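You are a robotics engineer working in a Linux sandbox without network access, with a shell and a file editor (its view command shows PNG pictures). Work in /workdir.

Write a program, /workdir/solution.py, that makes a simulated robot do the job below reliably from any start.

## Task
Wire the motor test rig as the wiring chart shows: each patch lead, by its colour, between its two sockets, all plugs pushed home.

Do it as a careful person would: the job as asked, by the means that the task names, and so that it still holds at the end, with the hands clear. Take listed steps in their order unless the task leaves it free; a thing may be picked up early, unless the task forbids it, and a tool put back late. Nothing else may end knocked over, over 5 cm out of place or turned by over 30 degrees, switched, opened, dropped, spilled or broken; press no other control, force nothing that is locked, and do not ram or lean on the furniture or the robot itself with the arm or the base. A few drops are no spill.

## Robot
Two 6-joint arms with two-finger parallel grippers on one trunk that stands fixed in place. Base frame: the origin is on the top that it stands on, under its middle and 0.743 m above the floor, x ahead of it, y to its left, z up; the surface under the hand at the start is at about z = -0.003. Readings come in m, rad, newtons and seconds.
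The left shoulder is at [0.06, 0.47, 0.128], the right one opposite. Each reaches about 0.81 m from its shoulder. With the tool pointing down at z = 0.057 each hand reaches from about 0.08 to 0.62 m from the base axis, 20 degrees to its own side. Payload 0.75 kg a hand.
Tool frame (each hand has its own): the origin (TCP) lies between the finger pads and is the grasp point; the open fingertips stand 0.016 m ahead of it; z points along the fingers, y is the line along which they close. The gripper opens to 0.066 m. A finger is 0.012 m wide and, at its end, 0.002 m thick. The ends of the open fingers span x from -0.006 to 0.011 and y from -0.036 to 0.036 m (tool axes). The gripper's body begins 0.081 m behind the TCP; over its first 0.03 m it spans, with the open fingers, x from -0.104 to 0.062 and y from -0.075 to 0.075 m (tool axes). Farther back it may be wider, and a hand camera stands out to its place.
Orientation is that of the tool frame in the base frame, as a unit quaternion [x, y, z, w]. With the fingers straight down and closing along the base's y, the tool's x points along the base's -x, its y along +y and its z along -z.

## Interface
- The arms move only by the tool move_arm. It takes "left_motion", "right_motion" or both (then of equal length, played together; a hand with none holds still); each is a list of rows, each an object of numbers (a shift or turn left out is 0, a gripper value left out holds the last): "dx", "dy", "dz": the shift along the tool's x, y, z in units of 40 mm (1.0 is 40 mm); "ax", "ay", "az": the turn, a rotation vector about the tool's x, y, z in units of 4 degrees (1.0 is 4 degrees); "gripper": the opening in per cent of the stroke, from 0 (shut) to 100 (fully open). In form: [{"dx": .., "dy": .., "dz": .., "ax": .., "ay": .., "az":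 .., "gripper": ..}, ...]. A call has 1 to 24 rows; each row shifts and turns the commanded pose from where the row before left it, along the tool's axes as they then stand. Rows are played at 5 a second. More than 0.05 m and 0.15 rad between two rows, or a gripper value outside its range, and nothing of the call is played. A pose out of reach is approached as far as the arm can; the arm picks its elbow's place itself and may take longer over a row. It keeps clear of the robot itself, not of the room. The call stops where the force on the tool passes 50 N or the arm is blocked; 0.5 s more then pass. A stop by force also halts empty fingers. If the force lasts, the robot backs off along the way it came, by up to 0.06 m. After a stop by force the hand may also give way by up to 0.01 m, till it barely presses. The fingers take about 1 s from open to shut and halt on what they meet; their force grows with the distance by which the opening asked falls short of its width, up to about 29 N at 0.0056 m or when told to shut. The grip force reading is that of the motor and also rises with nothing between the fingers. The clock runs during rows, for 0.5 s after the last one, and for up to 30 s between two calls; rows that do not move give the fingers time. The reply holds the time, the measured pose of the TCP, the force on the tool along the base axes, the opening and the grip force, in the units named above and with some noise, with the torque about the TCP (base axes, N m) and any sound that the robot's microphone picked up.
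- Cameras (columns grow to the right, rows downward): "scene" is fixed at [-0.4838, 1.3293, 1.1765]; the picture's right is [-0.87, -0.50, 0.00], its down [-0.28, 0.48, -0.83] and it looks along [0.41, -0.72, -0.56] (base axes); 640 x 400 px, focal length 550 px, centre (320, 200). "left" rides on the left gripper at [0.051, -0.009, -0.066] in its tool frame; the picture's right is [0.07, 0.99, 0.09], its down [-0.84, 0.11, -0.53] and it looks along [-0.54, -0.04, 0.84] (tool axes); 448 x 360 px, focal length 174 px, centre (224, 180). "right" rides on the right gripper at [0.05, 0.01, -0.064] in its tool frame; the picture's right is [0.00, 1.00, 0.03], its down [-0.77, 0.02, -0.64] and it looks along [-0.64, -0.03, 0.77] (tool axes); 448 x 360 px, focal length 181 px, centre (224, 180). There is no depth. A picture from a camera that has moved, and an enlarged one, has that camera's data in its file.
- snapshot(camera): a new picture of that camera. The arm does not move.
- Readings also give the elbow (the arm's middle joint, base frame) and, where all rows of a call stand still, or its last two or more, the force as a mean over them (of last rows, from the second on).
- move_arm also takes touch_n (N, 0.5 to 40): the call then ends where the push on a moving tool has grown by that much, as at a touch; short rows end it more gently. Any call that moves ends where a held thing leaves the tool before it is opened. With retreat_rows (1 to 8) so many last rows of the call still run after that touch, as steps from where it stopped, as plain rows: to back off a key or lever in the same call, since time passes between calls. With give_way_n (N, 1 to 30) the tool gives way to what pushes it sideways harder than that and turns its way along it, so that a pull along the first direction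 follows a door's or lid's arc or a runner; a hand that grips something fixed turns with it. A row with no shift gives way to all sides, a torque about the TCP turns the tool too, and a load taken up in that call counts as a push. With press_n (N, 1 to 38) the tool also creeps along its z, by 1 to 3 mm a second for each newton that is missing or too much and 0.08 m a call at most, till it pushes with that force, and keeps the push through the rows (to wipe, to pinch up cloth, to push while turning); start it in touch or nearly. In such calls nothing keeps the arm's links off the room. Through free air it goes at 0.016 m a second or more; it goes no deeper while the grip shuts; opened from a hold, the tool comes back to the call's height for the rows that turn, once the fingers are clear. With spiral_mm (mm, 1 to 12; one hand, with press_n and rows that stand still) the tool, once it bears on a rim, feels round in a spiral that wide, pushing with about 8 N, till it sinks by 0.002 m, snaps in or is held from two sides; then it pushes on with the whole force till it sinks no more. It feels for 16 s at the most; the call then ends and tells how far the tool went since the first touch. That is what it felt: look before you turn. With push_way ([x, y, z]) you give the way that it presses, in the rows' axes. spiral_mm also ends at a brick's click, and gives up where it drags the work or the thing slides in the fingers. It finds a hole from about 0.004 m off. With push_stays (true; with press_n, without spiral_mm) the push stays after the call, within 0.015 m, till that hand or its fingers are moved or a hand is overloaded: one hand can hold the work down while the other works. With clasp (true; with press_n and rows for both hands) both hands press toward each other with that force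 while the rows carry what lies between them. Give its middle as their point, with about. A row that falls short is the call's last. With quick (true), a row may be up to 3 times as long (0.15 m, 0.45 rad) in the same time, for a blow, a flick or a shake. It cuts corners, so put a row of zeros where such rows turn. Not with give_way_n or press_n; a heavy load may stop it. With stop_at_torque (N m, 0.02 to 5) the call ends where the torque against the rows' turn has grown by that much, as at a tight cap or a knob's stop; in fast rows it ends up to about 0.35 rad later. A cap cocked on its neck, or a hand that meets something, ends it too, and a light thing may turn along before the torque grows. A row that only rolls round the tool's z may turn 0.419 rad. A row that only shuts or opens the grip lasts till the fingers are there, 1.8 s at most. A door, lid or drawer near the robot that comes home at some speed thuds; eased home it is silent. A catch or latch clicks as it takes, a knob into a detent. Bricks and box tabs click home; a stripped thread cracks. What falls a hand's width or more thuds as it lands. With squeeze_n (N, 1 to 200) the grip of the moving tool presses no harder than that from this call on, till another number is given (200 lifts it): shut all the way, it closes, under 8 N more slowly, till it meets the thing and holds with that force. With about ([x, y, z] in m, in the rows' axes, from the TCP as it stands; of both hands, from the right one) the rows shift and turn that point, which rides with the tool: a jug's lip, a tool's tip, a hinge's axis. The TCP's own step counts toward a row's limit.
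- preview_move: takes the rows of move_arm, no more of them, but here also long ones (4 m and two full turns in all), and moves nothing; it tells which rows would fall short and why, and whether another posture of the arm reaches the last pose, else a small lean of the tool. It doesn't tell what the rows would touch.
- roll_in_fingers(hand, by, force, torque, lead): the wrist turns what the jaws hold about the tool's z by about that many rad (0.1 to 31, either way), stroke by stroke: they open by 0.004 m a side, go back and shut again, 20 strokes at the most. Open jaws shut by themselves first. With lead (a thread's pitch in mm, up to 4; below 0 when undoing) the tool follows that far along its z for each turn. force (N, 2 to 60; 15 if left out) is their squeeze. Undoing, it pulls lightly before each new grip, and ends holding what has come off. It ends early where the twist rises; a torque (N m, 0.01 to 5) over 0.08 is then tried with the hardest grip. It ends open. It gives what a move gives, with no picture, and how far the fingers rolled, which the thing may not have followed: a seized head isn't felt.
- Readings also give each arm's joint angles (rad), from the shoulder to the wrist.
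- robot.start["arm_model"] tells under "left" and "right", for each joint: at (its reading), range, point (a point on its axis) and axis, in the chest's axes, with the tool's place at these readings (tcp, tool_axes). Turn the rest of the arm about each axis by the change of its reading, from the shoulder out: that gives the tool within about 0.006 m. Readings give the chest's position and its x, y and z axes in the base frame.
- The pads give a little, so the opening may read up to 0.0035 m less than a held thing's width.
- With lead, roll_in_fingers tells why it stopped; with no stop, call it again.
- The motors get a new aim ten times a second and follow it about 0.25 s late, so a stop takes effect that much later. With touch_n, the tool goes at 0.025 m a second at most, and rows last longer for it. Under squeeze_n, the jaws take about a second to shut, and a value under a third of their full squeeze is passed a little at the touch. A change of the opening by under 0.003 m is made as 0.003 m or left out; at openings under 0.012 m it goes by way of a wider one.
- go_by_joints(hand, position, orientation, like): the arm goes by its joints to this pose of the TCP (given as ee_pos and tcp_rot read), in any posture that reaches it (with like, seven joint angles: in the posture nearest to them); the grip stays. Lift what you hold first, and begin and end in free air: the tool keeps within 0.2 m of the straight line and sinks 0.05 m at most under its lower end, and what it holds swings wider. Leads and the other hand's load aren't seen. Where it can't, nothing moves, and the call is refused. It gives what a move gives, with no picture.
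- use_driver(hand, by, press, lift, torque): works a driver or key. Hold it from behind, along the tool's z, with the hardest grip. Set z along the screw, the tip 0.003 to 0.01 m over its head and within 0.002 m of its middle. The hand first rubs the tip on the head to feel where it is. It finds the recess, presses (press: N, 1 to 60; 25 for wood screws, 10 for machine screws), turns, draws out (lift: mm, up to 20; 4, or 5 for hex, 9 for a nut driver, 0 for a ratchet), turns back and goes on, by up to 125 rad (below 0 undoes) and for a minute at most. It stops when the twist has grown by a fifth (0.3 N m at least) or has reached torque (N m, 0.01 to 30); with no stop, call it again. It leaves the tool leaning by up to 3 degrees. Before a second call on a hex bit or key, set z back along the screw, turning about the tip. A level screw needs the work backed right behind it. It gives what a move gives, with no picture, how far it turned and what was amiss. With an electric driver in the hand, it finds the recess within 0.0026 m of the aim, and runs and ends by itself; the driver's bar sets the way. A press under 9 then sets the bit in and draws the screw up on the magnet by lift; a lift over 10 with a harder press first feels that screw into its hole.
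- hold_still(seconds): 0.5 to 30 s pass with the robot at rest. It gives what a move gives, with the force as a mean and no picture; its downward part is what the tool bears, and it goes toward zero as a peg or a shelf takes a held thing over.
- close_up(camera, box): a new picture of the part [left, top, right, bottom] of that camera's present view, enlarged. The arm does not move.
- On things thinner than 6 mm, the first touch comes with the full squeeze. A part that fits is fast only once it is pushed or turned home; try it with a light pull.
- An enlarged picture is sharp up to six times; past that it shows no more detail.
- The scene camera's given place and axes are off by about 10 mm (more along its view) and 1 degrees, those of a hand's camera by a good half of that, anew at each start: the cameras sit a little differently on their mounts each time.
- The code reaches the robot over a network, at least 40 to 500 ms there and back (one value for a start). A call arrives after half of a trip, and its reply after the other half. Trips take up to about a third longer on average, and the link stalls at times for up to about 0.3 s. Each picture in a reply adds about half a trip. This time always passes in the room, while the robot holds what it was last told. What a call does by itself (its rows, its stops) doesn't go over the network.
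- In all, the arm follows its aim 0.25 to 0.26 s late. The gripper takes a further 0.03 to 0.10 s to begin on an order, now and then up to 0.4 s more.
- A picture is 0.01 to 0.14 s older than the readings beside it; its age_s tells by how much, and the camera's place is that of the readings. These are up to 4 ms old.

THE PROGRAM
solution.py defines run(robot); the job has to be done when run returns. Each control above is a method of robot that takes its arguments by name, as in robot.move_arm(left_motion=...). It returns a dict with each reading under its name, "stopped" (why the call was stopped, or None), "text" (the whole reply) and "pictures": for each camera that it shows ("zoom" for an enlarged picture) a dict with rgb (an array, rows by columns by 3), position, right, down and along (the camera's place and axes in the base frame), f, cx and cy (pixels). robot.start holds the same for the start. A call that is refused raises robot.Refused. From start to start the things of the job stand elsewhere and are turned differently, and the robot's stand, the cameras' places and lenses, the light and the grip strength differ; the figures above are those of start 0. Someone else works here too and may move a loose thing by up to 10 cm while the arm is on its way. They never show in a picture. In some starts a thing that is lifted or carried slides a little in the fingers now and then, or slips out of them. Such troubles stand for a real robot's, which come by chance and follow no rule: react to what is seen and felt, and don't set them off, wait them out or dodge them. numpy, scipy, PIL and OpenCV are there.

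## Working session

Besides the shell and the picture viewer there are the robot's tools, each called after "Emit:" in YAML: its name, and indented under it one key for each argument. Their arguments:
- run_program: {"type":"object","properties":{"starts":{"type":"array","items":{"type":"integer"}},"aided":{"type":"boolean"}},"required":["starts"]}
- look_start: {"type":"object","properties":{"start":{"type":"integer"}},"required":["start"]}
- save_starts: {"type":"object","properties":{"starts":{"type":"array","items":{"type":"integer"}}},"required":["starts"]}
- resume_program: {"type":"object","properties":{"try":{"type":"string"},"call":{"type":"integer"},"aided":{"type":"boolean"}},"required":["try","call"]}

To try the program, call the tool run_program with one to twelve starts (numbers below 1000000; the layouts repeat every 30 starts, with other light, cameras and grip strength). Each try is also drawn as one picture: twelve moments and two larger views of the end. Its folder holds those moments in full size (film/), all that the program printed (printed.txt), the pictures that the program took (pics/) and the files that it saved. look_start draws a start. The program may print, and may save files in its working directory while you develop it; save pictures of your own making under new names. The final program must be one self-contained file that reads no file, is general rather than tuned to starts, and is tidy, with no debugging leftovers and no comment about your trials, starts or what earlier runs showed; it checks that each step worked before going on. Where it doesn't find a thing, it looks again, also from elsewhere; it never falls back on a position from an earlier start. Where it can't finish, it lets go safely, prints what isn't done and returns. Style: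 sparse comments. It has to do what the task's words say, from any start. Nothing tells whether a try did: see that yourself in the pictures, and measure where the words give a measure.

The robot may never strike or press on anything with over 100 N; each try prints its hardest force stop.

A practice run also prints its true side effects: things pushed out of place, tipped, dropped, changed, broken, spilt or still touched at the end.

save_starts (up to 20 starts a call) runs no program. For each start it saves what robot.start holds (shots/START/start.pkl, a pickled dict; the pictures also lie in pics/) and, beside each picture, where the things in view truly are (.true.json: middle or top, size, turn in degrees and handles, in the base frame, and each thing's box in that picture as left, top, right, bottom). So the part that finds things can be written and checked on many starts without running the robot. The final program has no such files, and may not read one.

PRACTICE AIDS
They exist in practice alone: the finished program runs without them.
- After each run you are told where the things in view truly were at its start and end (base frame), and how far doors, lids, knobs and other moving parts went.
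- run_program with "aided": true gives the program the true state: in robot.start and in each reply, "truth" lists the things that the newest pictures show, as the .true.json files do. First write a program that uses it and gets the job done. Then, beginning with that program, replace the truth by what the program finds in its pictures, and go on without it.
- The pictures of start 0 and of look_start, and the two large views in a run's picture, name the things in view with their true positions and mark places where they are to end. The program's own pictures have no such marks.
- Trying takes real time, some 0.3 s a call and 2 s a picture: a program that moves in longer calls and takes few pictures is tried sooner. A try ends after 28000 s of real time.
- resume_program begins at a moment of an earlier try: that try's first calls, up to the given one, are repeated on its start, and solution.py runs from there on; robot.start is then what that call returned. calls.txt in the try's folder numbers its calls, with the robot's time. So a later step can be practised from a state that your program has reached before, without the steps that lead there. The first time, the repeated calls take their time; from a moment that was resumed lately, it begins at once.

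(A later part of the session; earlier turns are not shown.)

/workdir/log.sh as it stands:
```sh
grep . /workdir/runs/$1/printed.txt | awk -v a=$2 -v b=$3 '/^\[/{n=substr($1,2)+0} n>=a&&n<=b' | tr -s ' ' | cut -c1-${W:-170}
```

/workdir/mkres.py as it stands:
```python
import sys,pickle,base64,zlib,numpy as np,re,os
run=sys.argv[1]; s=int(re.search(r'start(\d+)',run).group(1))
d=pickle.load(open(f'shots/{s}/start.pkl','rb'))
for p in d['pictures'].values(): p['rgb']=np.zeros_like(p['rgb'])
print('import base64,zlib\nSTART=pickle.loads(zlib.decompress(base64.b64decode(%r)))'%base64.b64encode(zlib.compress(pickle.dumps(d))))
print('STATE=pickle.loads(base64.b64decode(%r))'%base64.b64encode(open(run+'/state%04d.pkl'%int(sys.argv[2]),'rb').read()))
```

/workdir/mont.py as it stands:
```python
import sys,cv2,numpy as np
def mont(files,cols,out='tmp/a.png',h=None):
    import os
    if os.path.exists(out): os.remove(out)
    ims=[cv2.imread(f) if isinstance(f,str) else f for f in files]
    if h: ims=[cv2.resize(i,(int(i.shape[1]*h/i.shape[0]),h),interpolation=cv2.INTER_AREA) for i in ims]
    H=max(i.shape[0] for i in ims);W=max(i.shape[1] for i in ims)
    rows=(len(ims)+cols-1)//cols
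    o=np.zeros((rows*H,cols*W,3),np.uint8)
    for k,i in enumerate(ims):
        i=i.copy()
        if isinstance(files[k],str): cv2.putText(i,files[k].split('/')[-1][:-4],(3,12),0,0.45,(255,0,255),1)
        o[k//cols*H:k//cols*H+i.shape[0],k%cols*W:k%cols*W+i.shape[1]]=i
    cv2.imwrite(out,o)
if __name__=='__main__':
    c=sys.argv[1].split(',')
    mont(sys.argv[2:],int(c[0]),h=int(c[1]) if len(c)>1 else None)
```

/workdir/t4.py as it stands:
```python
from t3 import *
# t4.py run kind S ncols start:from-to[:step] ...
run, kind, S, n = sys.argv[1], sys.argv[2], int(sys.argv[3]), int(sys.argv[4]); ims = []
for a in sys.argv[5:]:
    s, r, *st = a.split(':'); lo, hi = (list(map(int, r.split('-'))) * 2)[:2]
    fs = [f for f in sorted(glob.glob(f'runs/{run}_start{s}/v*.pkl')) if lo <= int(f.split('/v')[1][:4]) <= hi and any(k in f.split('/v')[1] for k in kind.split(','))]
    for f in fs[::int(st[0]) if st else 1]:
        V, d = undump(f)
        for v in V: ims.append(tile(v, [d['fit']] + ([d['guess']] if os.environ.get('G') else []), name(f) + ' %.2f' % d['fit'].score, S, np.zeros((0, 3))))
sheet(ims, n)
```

View /workdir/tmp/b.png

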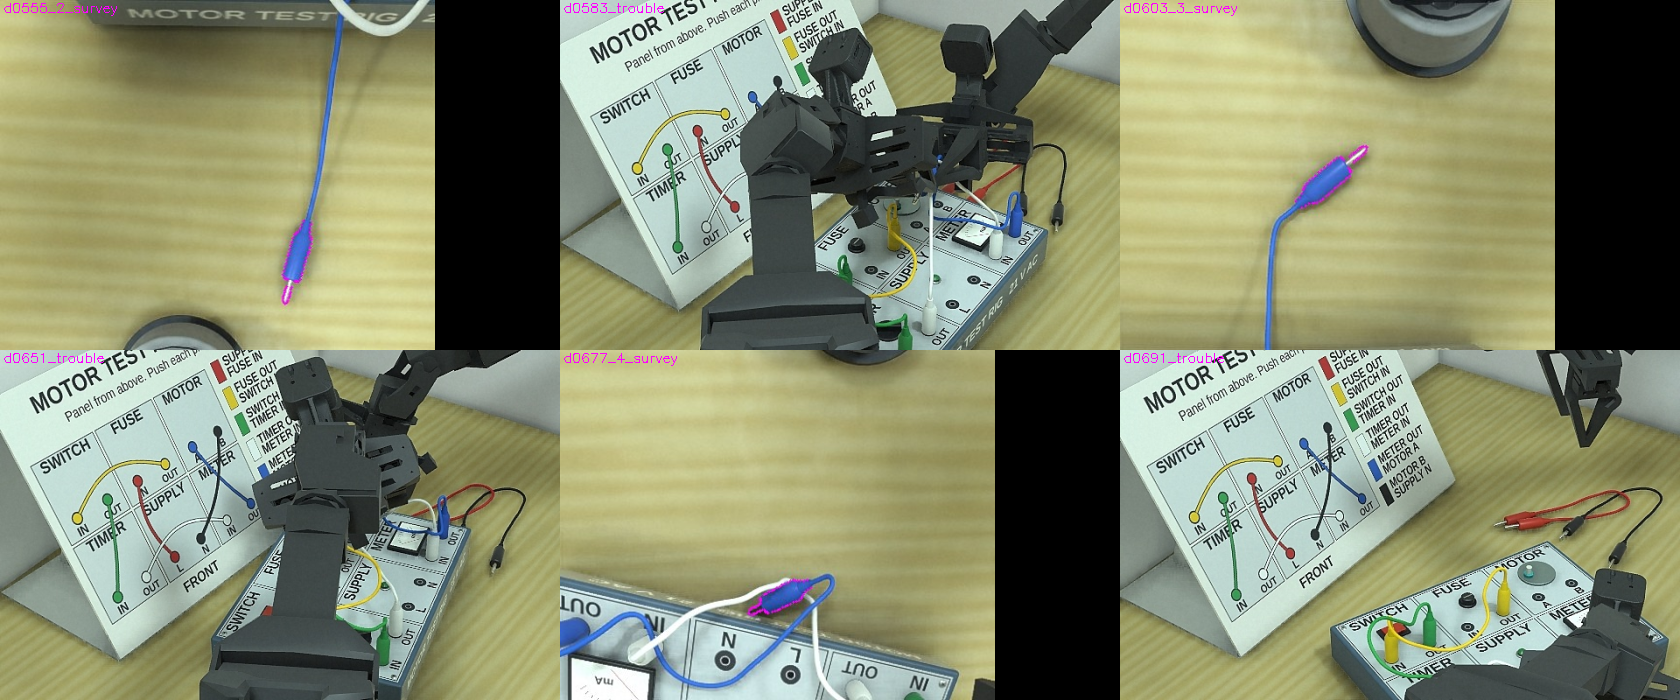

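View /workdir/tmp/a.png

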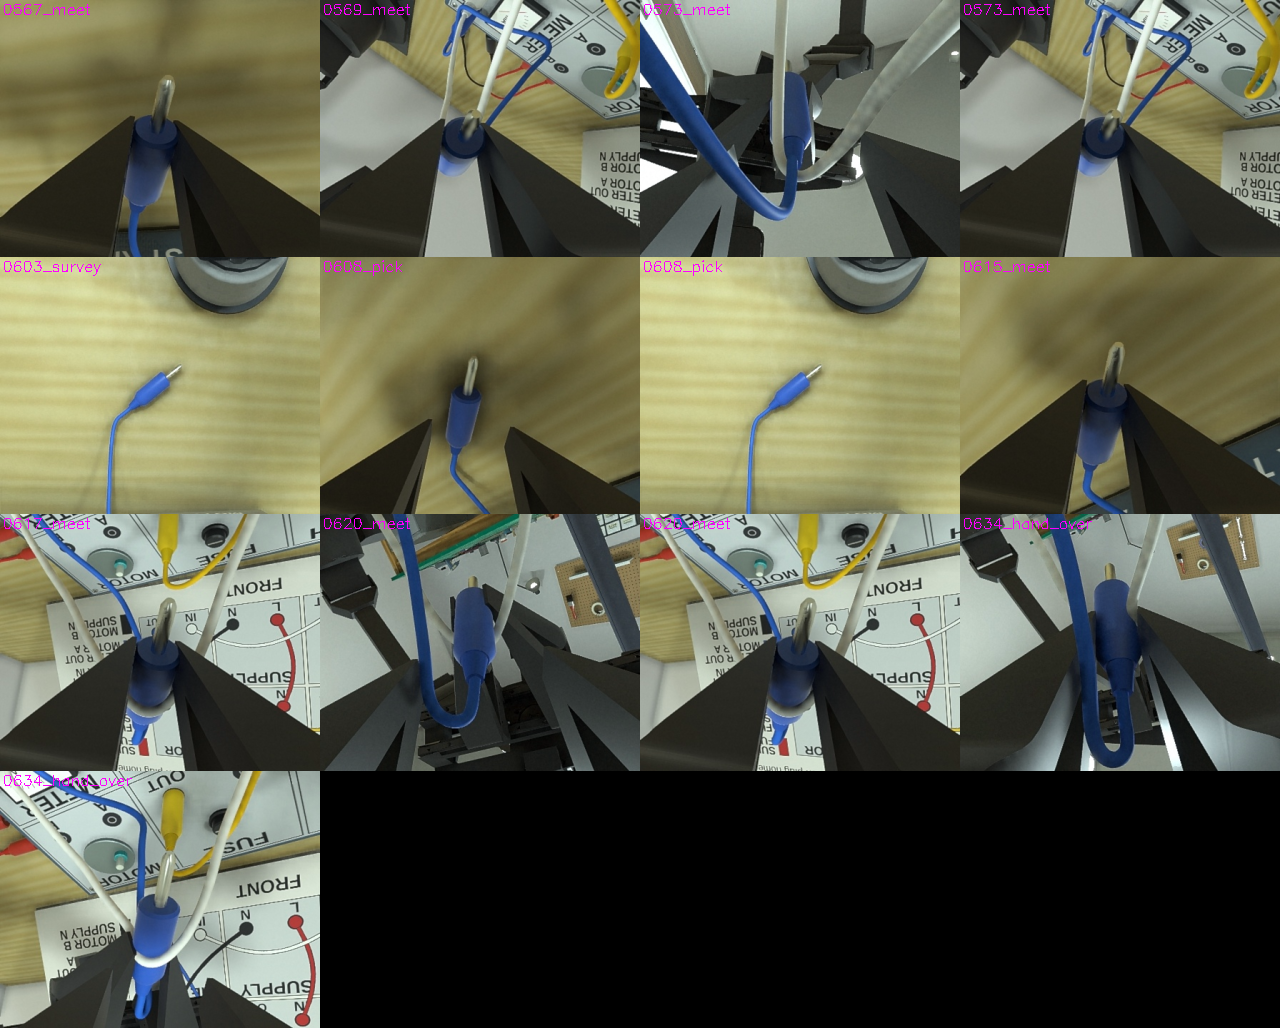

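```bash
cd /workdir && grep -E '\] +rig |prepared' runs/053_start73/printed.txt | tr -s ' ' | cut -c1-80 | uniq -f2; W=150 sh log.sh 053_start73 476 560 | grep -vE 'rose|lead:|strays' | cut -c1-130; W=150 sh log.sh 053_start73 1321 1440 | grep -vE 'rose|lead:|strays' | cut -c1-130;  W=150 sh log.sh 053_start73 1836 1860 | grep -E 'pick'; python3 mont.py 3,350 runs/053_start73/d0490* runs/053_start73/d0540* runs/053_start73/d0549* runs/053_start73/d0614* runs/053_start73/d1360* $(ls runs/053_start73/d18[3-6]*survey* | tail -1)
```

```text
[80 196s] prepared [ 0.361 -0.127 0.038] -0.0009227035951188076 0.95744950809959
[500 908s] rig [ 0.361 -0.127 0.038] -0.001
[476 871s] PLUG_IN 11 blue
[478 874s] survey [0.314 0.096 0. ] ['blue [0.345 0.07 0.001] [-0.96 -0.28 -0.05] 0.63', 'blue [0.343 0.083 0.001] [-0.92 -0.4 -0.
[478 874s] pick left blue [0.343 0.083 0.001] [-0.92 -0.4 -0.04] 0.63 tilt 13 beta -100 along -0.0040
[481 880s] fit pick blue [0.342 0.083 0.001] [-0.91 -0.41 -0.04] 0.68 moved [-0.3 -0.1 0.4]
[488 890s] unsettled [ 2.1 -7.8 7. ]
[489 891s] shut left 0.0004 29.2
[489 891s] TROUBLE the left hand missed the plug ['connect', 'plug_in', 'pick', 'take_hold']
[500 908s] rig [ 0.361 -0.127 0.038] -0.001
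[500 908s] PLUG_IN 11 blue
[504 914s] survey [0.348 0.07 0.001] ['blue [0.348 0.077 0. ] [-0.88 -0.48 0.03] 0.75', 'blue [0.352 0.061 0. ] [-0.96 -0.27 0.02]
[504 914s] pick left blue [0.348 0.077 0. ] [-0.88 -0.48 0.03] 0.75 tilt 1 beta -73 along -0.0040
[508 923s] fit pick blue [0.348 0.077 0. ] [-0.88 -0.48 0.03] 0.72 moved [-0.1 0.3 -0.1]
[515 933s] unsettled [ 3.8 -1.3 7. ]
[516 934s] shut left 0.011 30.3
[521 945s] trailed [ 0.17 -0.039 -0.006] [-0.951 -0.233 -0.201]
[522 945s] held meet left face [-1. -0.2 19.6] beta -71.3 wy -0.035 score 0.79
[522 945s] pass options 451 cost -0.46 blue [ 0.199 -0.104 0.131] [ 0.76 0.54 -0.36] 0.79
[525 955s] held meet left face [-1.1 -0.4 19.5] beta -70.7 wy -0.046 score 0.67
[529 965s] held meet left face [ 3. -0. 19.4] beta -70.8 wy -0.048 score 0.67
[538 976s] unsettled [-1.8 0.4 -0.6]
[539 977s] shut right 0.0016 29.8
[539 977s] TROUBLE the right hand missed the plug ['connect', 'plug_in', 'hand_over', 'take_hold']
[543 981s] ! stopped in row 16 (left hand): the held thing left the tool; the commanded pose is now the measured one []
[543 986s] TROUBLE the right arm was stopped: stopped in row 16 (left hand): the held thing left the tool; the commanded pose is n
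[546 989s] ! None ['heard: thud']
[548 993s] held meet left face [ 9.8 -0.5 24.5] beta -44.0 wy -0.012 score 0.27
[548 993s] TROUBLE the plug isn't seen in the left hand ['plug_in', 'hand_over', 'meet', 'measure']
[555 1004s] rig [ 0.361 -0.127 0.038] -0.001
[555 1004s] PLUG_IN 11 blue
[557 1008s] survey [ 0.212 -0.095 0. ] []
[559 1013s] survey [ 0.17 -0.039 0. ] []
[1321 2461s] rig [ 0.361 -0.127 0.038] -0.001
[1321 2461s] PLUG_IN 9 black
[1323 2464s] survey [ 0.092 -0.174 0. ] ['black [ 0.088 -0.171 0.001] [-0.64 0.77 -0.02] 0.70', 'black [ 0.17 -0.152 0.001] [-0.42
[1323 2464s] pick left black [ 0.17 -0.152 0.001] [-0.42 0.91 -0.02] 0.70 tilt -0 beta 109 along -0.0040
[1328 2474s] fit pick black [ 0.17 -0.152 0.001] [-0.43 0.9 -0.05] 0.69 moved [-0.4 -0.3 0.4]
[1336 2485s] unsettled [-0. -2.8 6.6]
[1337 2486s] shut left 0.0108 30.1
[1342 2496s] trailed [ 0.159 -0.017 -0.006] [-0.529 0.779 0.336]
[1343 2496s] held meet left face [12.2 0.1 16.5] beta 108.8 wy 0.060 score 0.67
[1343 2496s] pass options 1303 cost -0.67 black [ 0.258 -0.045 0.182] [0.98 0.15 0.17] 0.67
[1345 2502s] held meet left face [12.3 0. 17. ] beta 108.3 wy 0.054 score 0.73
[1349 2513s] held meet left face [13.2 0.6 13.8] beta 114.4 wy 0.056 score 0.70
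[1358 2524s] unsettled [-1.2 -0.2 0.9]
[1359 2530s] shut right 0.0176 30.5
[1359 2530s] TROUBLE the right hand missed the plug ['connect', 'plug_in', 'hand_over', 'take_hold']
[1366 2542s] held meet left face [12.7 0.5 15.3] beta 109.6 wy 0.060 score 0.74
[1366 2542s] pass options 1317 cost -0.62 black [0.196 0.048 0.135] [-0.25 0.69 -0.68] 0.74
[1368 2548s] held meet left face [12.6 0.6 15.1] beta 106.1 wy 0.041 score 0.73
[1371 2555s] held meet left face [12.1 1.9 14.2] beta 113.2 wy 0.059 score 0.71
[1376 2566s] shut right 0.0144 29.8
[1376 2566s] TROUBLE the right hand missed the plug ['connect', 'plug_in', 'hand_over', 'take_hold']
[1382 2576s] held meet left face [12.5 0.2 14.8] beta 105.0 wy 0.050 score 0.71
[1382 2576s] pass options 1349 cost -0.77 black [0.228 0.012 0.134] [0.74 0.67 0.08] 0.71
[1384 2581s] held meet left face [13.2 0.5 14.3] beta 100.9 wy 0.022 score 0.68
[1388 2591s] held meet left face [12.9 1. 14.8] beta 106.3 wy 0.034 score 0.69
[1395 2604s] shut right 0.0172 30.0
[1395 2604s] TROUBLE the right hand missed the plug ['connect', 'plug_in', 'hand_over', 'take_hold']
[1405 2624s] laid [ 0.181 0.042 -0.006]
[1412 2637s] rig [ 0.361 -0.127 0.038] -0.001
[1412 2637s] PLUG_IN 9 black
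[1417 2647s] survey [0.188 0.017 0. ] ['black [ 0.123 -0.004 0. ] [-0.59 0.81 0.01] 0.65', 'black [0.189 0.019 0. ] [-0.44 0.9 0.0
[1417 2647s] pick left black [ 0.123 -0.004 0. ] [-0.59 0.81 0.01] 0.65 tilt 1 beta -99 along -0.0040
[1421 2660s] fit pick black [ 0.128 -0.003 0.008] [-0.61 0.79 -0.06] 0.52 moved [5.2 1. 6.3]
[1428 2670s] unsettled [-1.1 -5.4 3.6]
[1429 2671s] shut left 0.0096 30.2
[1434 2681s] trailed [ 0.158 -0.02 -0.006] [-0.695 0.718 -0.037]
[1435 2681s] held meet left face [ 1.2 1.1 14.9] beta -93.7 wy -0.076 score 0.25
[1435 2681s] TROUBLE the plug isn't seen in the left hand ['plug_in', 'hand_over', 'meet', 'measure']
[1852 3362s] pick left blue [0.132 0.017 0.001] [-0.92 -0.37 -0.1 ] 0.62 tilt -0 beta -79 along -0.0040
[1856 3371s] fit pick blue [0.133 0.018 0.005] [-0.87 -0.38 -0.3 ] 0.69 moved [0.7 0.9 2.3]
[1857 3375s] pick left blue [0.133 0.018 0.005] [-0.87 -0.38 -0.3 ] 0.62 tilt -8 beta -74 along -0.0040
[1860 3378s] fit pick blue [0.133 0.018 0.005] [-0.88 -0.38 -0.29] 0.69 moved [ 0.1 0.1 -0.1]
```

View /workdir/tmp/a.png

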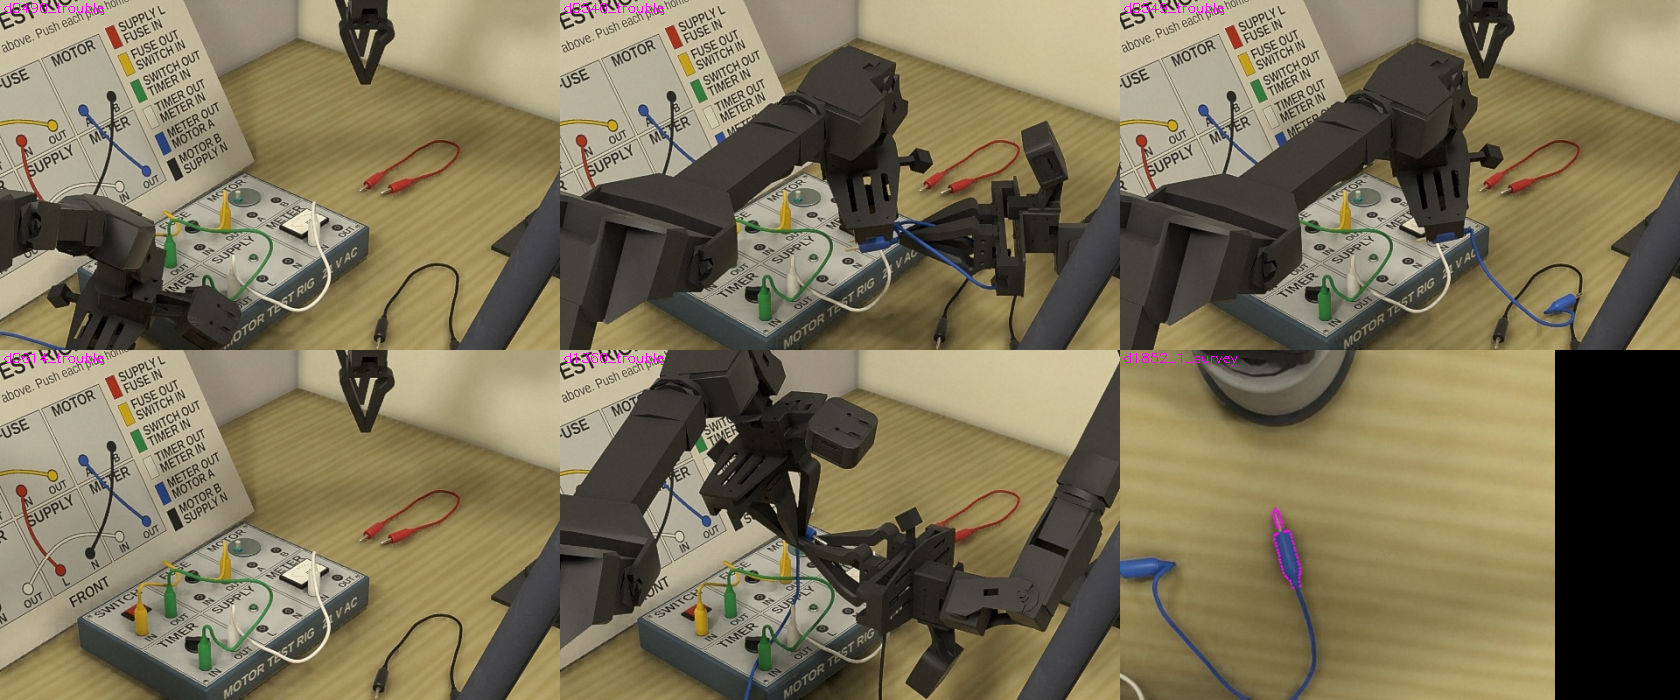

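```bash
cd /workdir && G=1 ./py t4.py 053 pick,meet 330 5 73:481-481 73:508-529 ; sed -n 205,225p src/c_arm.py; sed -n 527,541p runs/053_start73/calls.txt | tr '\n' ';'
```

```text
            step = need * moving
            free = moving * np.array([1, 1, 1, 1, 1, 0])
            rows = slice(3 if moving[1] else 2)
            lever = levers[rows] * free
            step += lever.T @ np.linalg.solve(lever @ lever.T + 1e-3 * np.eye(len(lever)), (miss - levers @ step)[rows])
            self.drag = np.clip(step / 0.002, -1, 1)
            self.play([self.ahead(now + step, 0.8 * self.drag) + extra * moving])
            short = now + step - inverse(self.shoulder, *self.raw)
            extra = np.clip(extra + moving * short * (0.4, 0.8, 0.4, 0.25, 0.25, 0.25), -0.02, 0.02)

    def grip(self, opening, **options):
        self.play([], opening=opening, **options)

    def facing(self, eye, target, roll=0.0, off=rad(14)):
        """Tool pose with the camera at `eye` and `target` just clear of the fingertips in its picture."""
        R = swing(-UP, unit(target - eye)) @ tool_axes(heading(eye - self.shoulder) + roll) @ rot_y(off)
        return eye - apply(R, self.mount[0]), R


def calibrate(arms, sightings, rig):
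    """Fits both arms' errors and the rig's place, turn and size to sightings of the panel."""
527 963.5 s move_arm;528 965.0 s move_arm;529 965.1 s close_up;530 967.5 s move_arm;531 968.6 s move_arm;532 969.6 s move_arm;533 970.7 s move_arm;534 971.7 s move_arm;535 972.7 s move_arm;536 973.8 s move_arm;537 974.8 s move_arm;538 975.8 s move_arm;539 977.1 s move_arm;540 977.2 s close_up;541 978.9 s move_arm;
```

View /workdir/tmp/a.png

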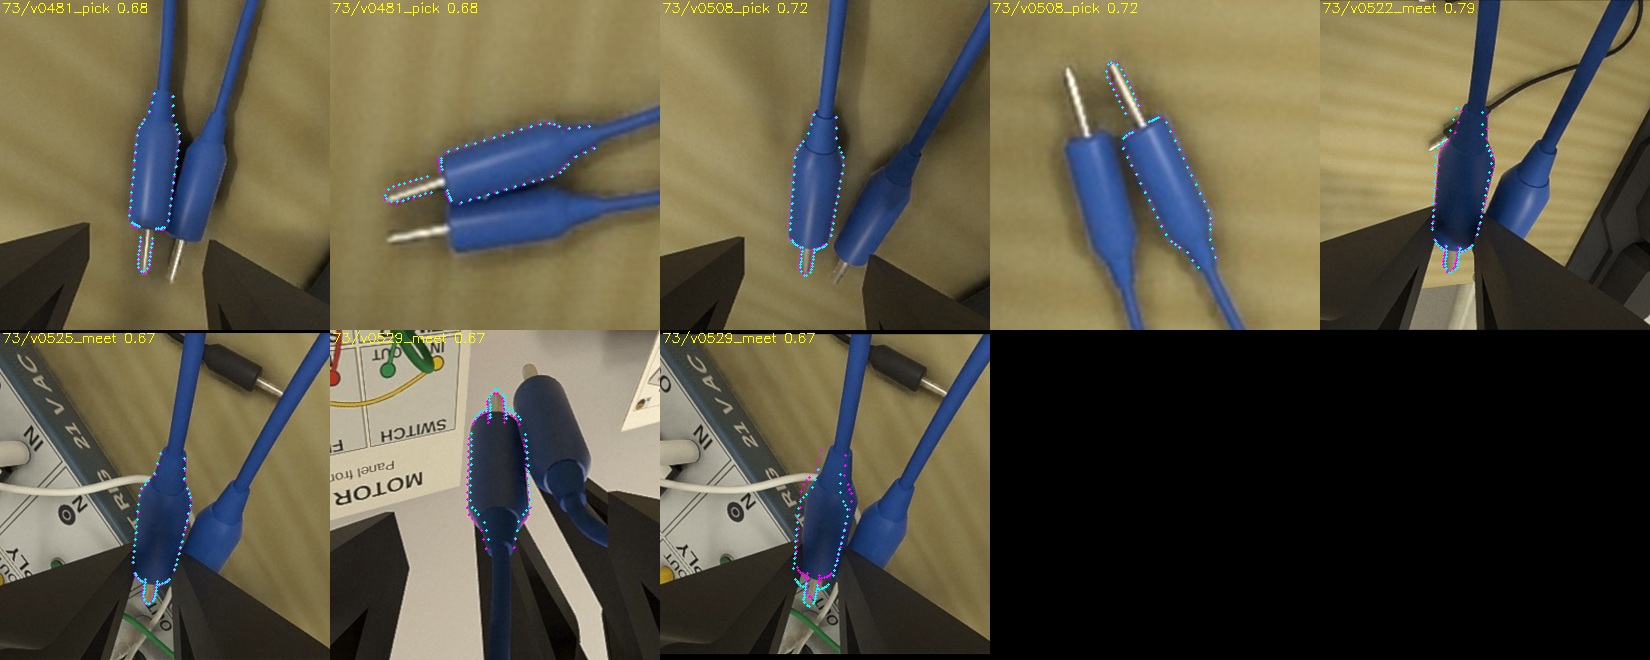

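```bash
cd /workdir && for r in "78 440 475" "78 940 985" "77 840 870"; do set -- $r; sh log.sh 053_start$1 $2 $3 | grep -E 'over |sight_plug|strays|SWEEP|upright|pushed' | sed 's/held sight_plug//; s/face.*beta//; s/wy.*//' | cut -c1-70 | tr '\n' '|'; echo; done; grep -h -A12 'along 0.0100' runs/0[345]*/printed.txt | grep -E 'shut|missed' | head -8 | tr '\n' '|'
```

```text
[454 759s]  left  18.4 |[454 759s] strays 88 10 [-8. 3. 9.]|[466 780s] pushed True [-0.5 0.2 1.9]|[471 784s] upright 1 2 h 2.9 0.73|
[942 1525s]  right  10.6 |[942 1525s] strays 202 33 [-3. 5. 5.]|[942 1525s] SWEEP [ 0.73 0.684 -0. ]|[948 1533s]  right  10.9 |[948 1533s] strays 170 27 [-5. 7. 6.]|[948 1533s] SWEEP [-0.993 0.121 0. ]|[959 1548s]  right  10.7 |[959 1548s] strays 84 7 [-5. 6. 3.]|[968 1567s] pushed True [-0.3 -0.3 0.1]|[973 1571s] upright 5 2 h 3.5 0.55|
[856 1439s] pushed False [-3.8 -3.1 -5.2]|
[335 660s]   shut right 0.0023 33.1|[359 712s]   shut left 0.0108 32.9|[309 541s]   shut right 0.0029 32.4|[326 568s]   shut left 0.0118 33.1|[325 673s]   shut right 0.0025 32.9|[344 714s]   shut left 0.0105 33.0|[504 888s]   shut left 0.0028 21.0|[523 923s]   shut right 0.0112 21.2|
```

```bash
cd /workdir && ./py t4.py 053 sight_plug,upright 270 6 78:450-471 78:959-973 70:741-755
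```

```text
(no output)
```

View /workdir/tmp/a.png

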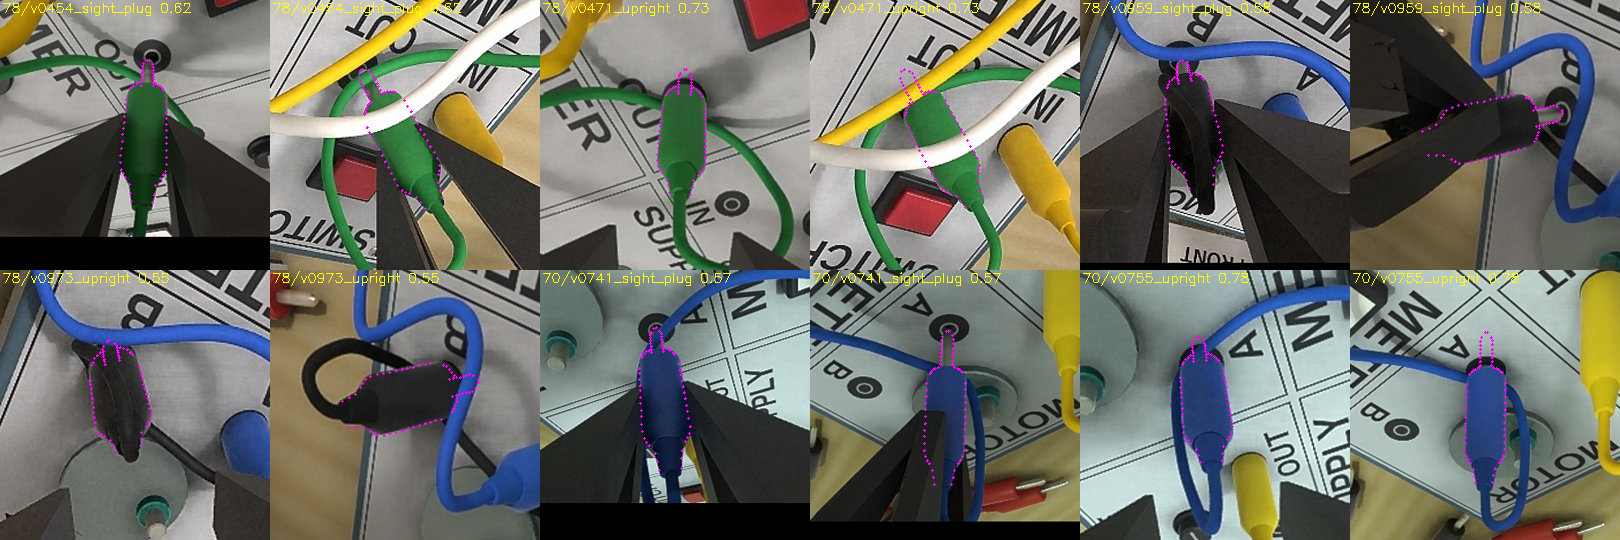

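```bash
cd /workdir && rm -rf old/src8; cp -r src old/src8; sed -n 250,290p src/c_arm.py; grep -n "wiring" fake.py exp/common.py exp/hooks.py t3.py mkres.py | cut -c1-170; grep -n "def plugs_in\|plugs_in\|survey" fake.py | cut -c1-200
```

```text
        self.p, self.yaw, self.scale, self.panel = np.array([0.3, 0.0, 0.04]), 0.0, 1.0, None

    @property
    def R(self):
        return rot_z(self.yaw)

    @property
    def table(self):
        return self.p[2] - 0.045 * self.scale

    def world(self, X):
        return self.p + self.scale * np.asarray(X) @ self.R.T

    def local(self, X):
        return (np.asarray(X) - self.p) @ self.R / self.scale

    def beside(self, X):
        """How far these points are from the rig's outline, seen from above."""
        return self.scale * box_distance(flat(self.local(X)), (0.1, 0.14, 1))

    def sight(self, view, reach, turn=0.0):
        found = self.panel.locate(view, rot_z(self.yaw + turn), view.p + (self.p - view.p) / self.scale, reach)
        if found is None:
            return None
        model, _, R, p = found
        mid = model.mean(0)
        weight = 1 / np.hypot(0.001, 0.0003 / (np.linalg.svd(model - mid)[1][1] + 1e-6))
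        return Sighting(view, mid, view.R.T @ (p + R @ mid - view.p), view.R.T @ R, weight, len(model))

    def shown(self, sighting, X):
        """Where a sighting puts point X of the panel."""
        return sighting.view.p + self.scale * sighting.view.R @ (sighting.seen + sighting.axes @ (X - sighting.mid))
fake.py:25:    job.wiring='yellow green red yellow blue black green white red black white blue'.split()
exp/common.py:55:              job={k: v for k, v in job.__dict__.items() if k in ('wiring', 'home', 'snapped', 'flush', 'mended')}, loose=[D(p) for p in job.loose], n=SP
exp/hooks.py:15:before(Job, 'plug_in', lambda self, k, mate: (log('PLUG_IN', k, self.wiring[k]), save_state(self)))
t3.py:6:    st=pickle.load(open(sorted(glob.glob(os.path.dirname(f)+'/state*'))[0],'rb')); b=Bench.__new__(Bench); rig=b.rig=Rig(); rig.p,rig.yaw,rig.scale=st['rig']; b.w
35:    def plugs_in(view,colour,centre):
39:    job.plugs_in=plugs_in; job.offset=lambda v,k:np.zeros(3); job.follow_rig=lambda arm:job.room.face(arm,patch(rig.p,(0.13,0.18,0)),UP,0.2)
```

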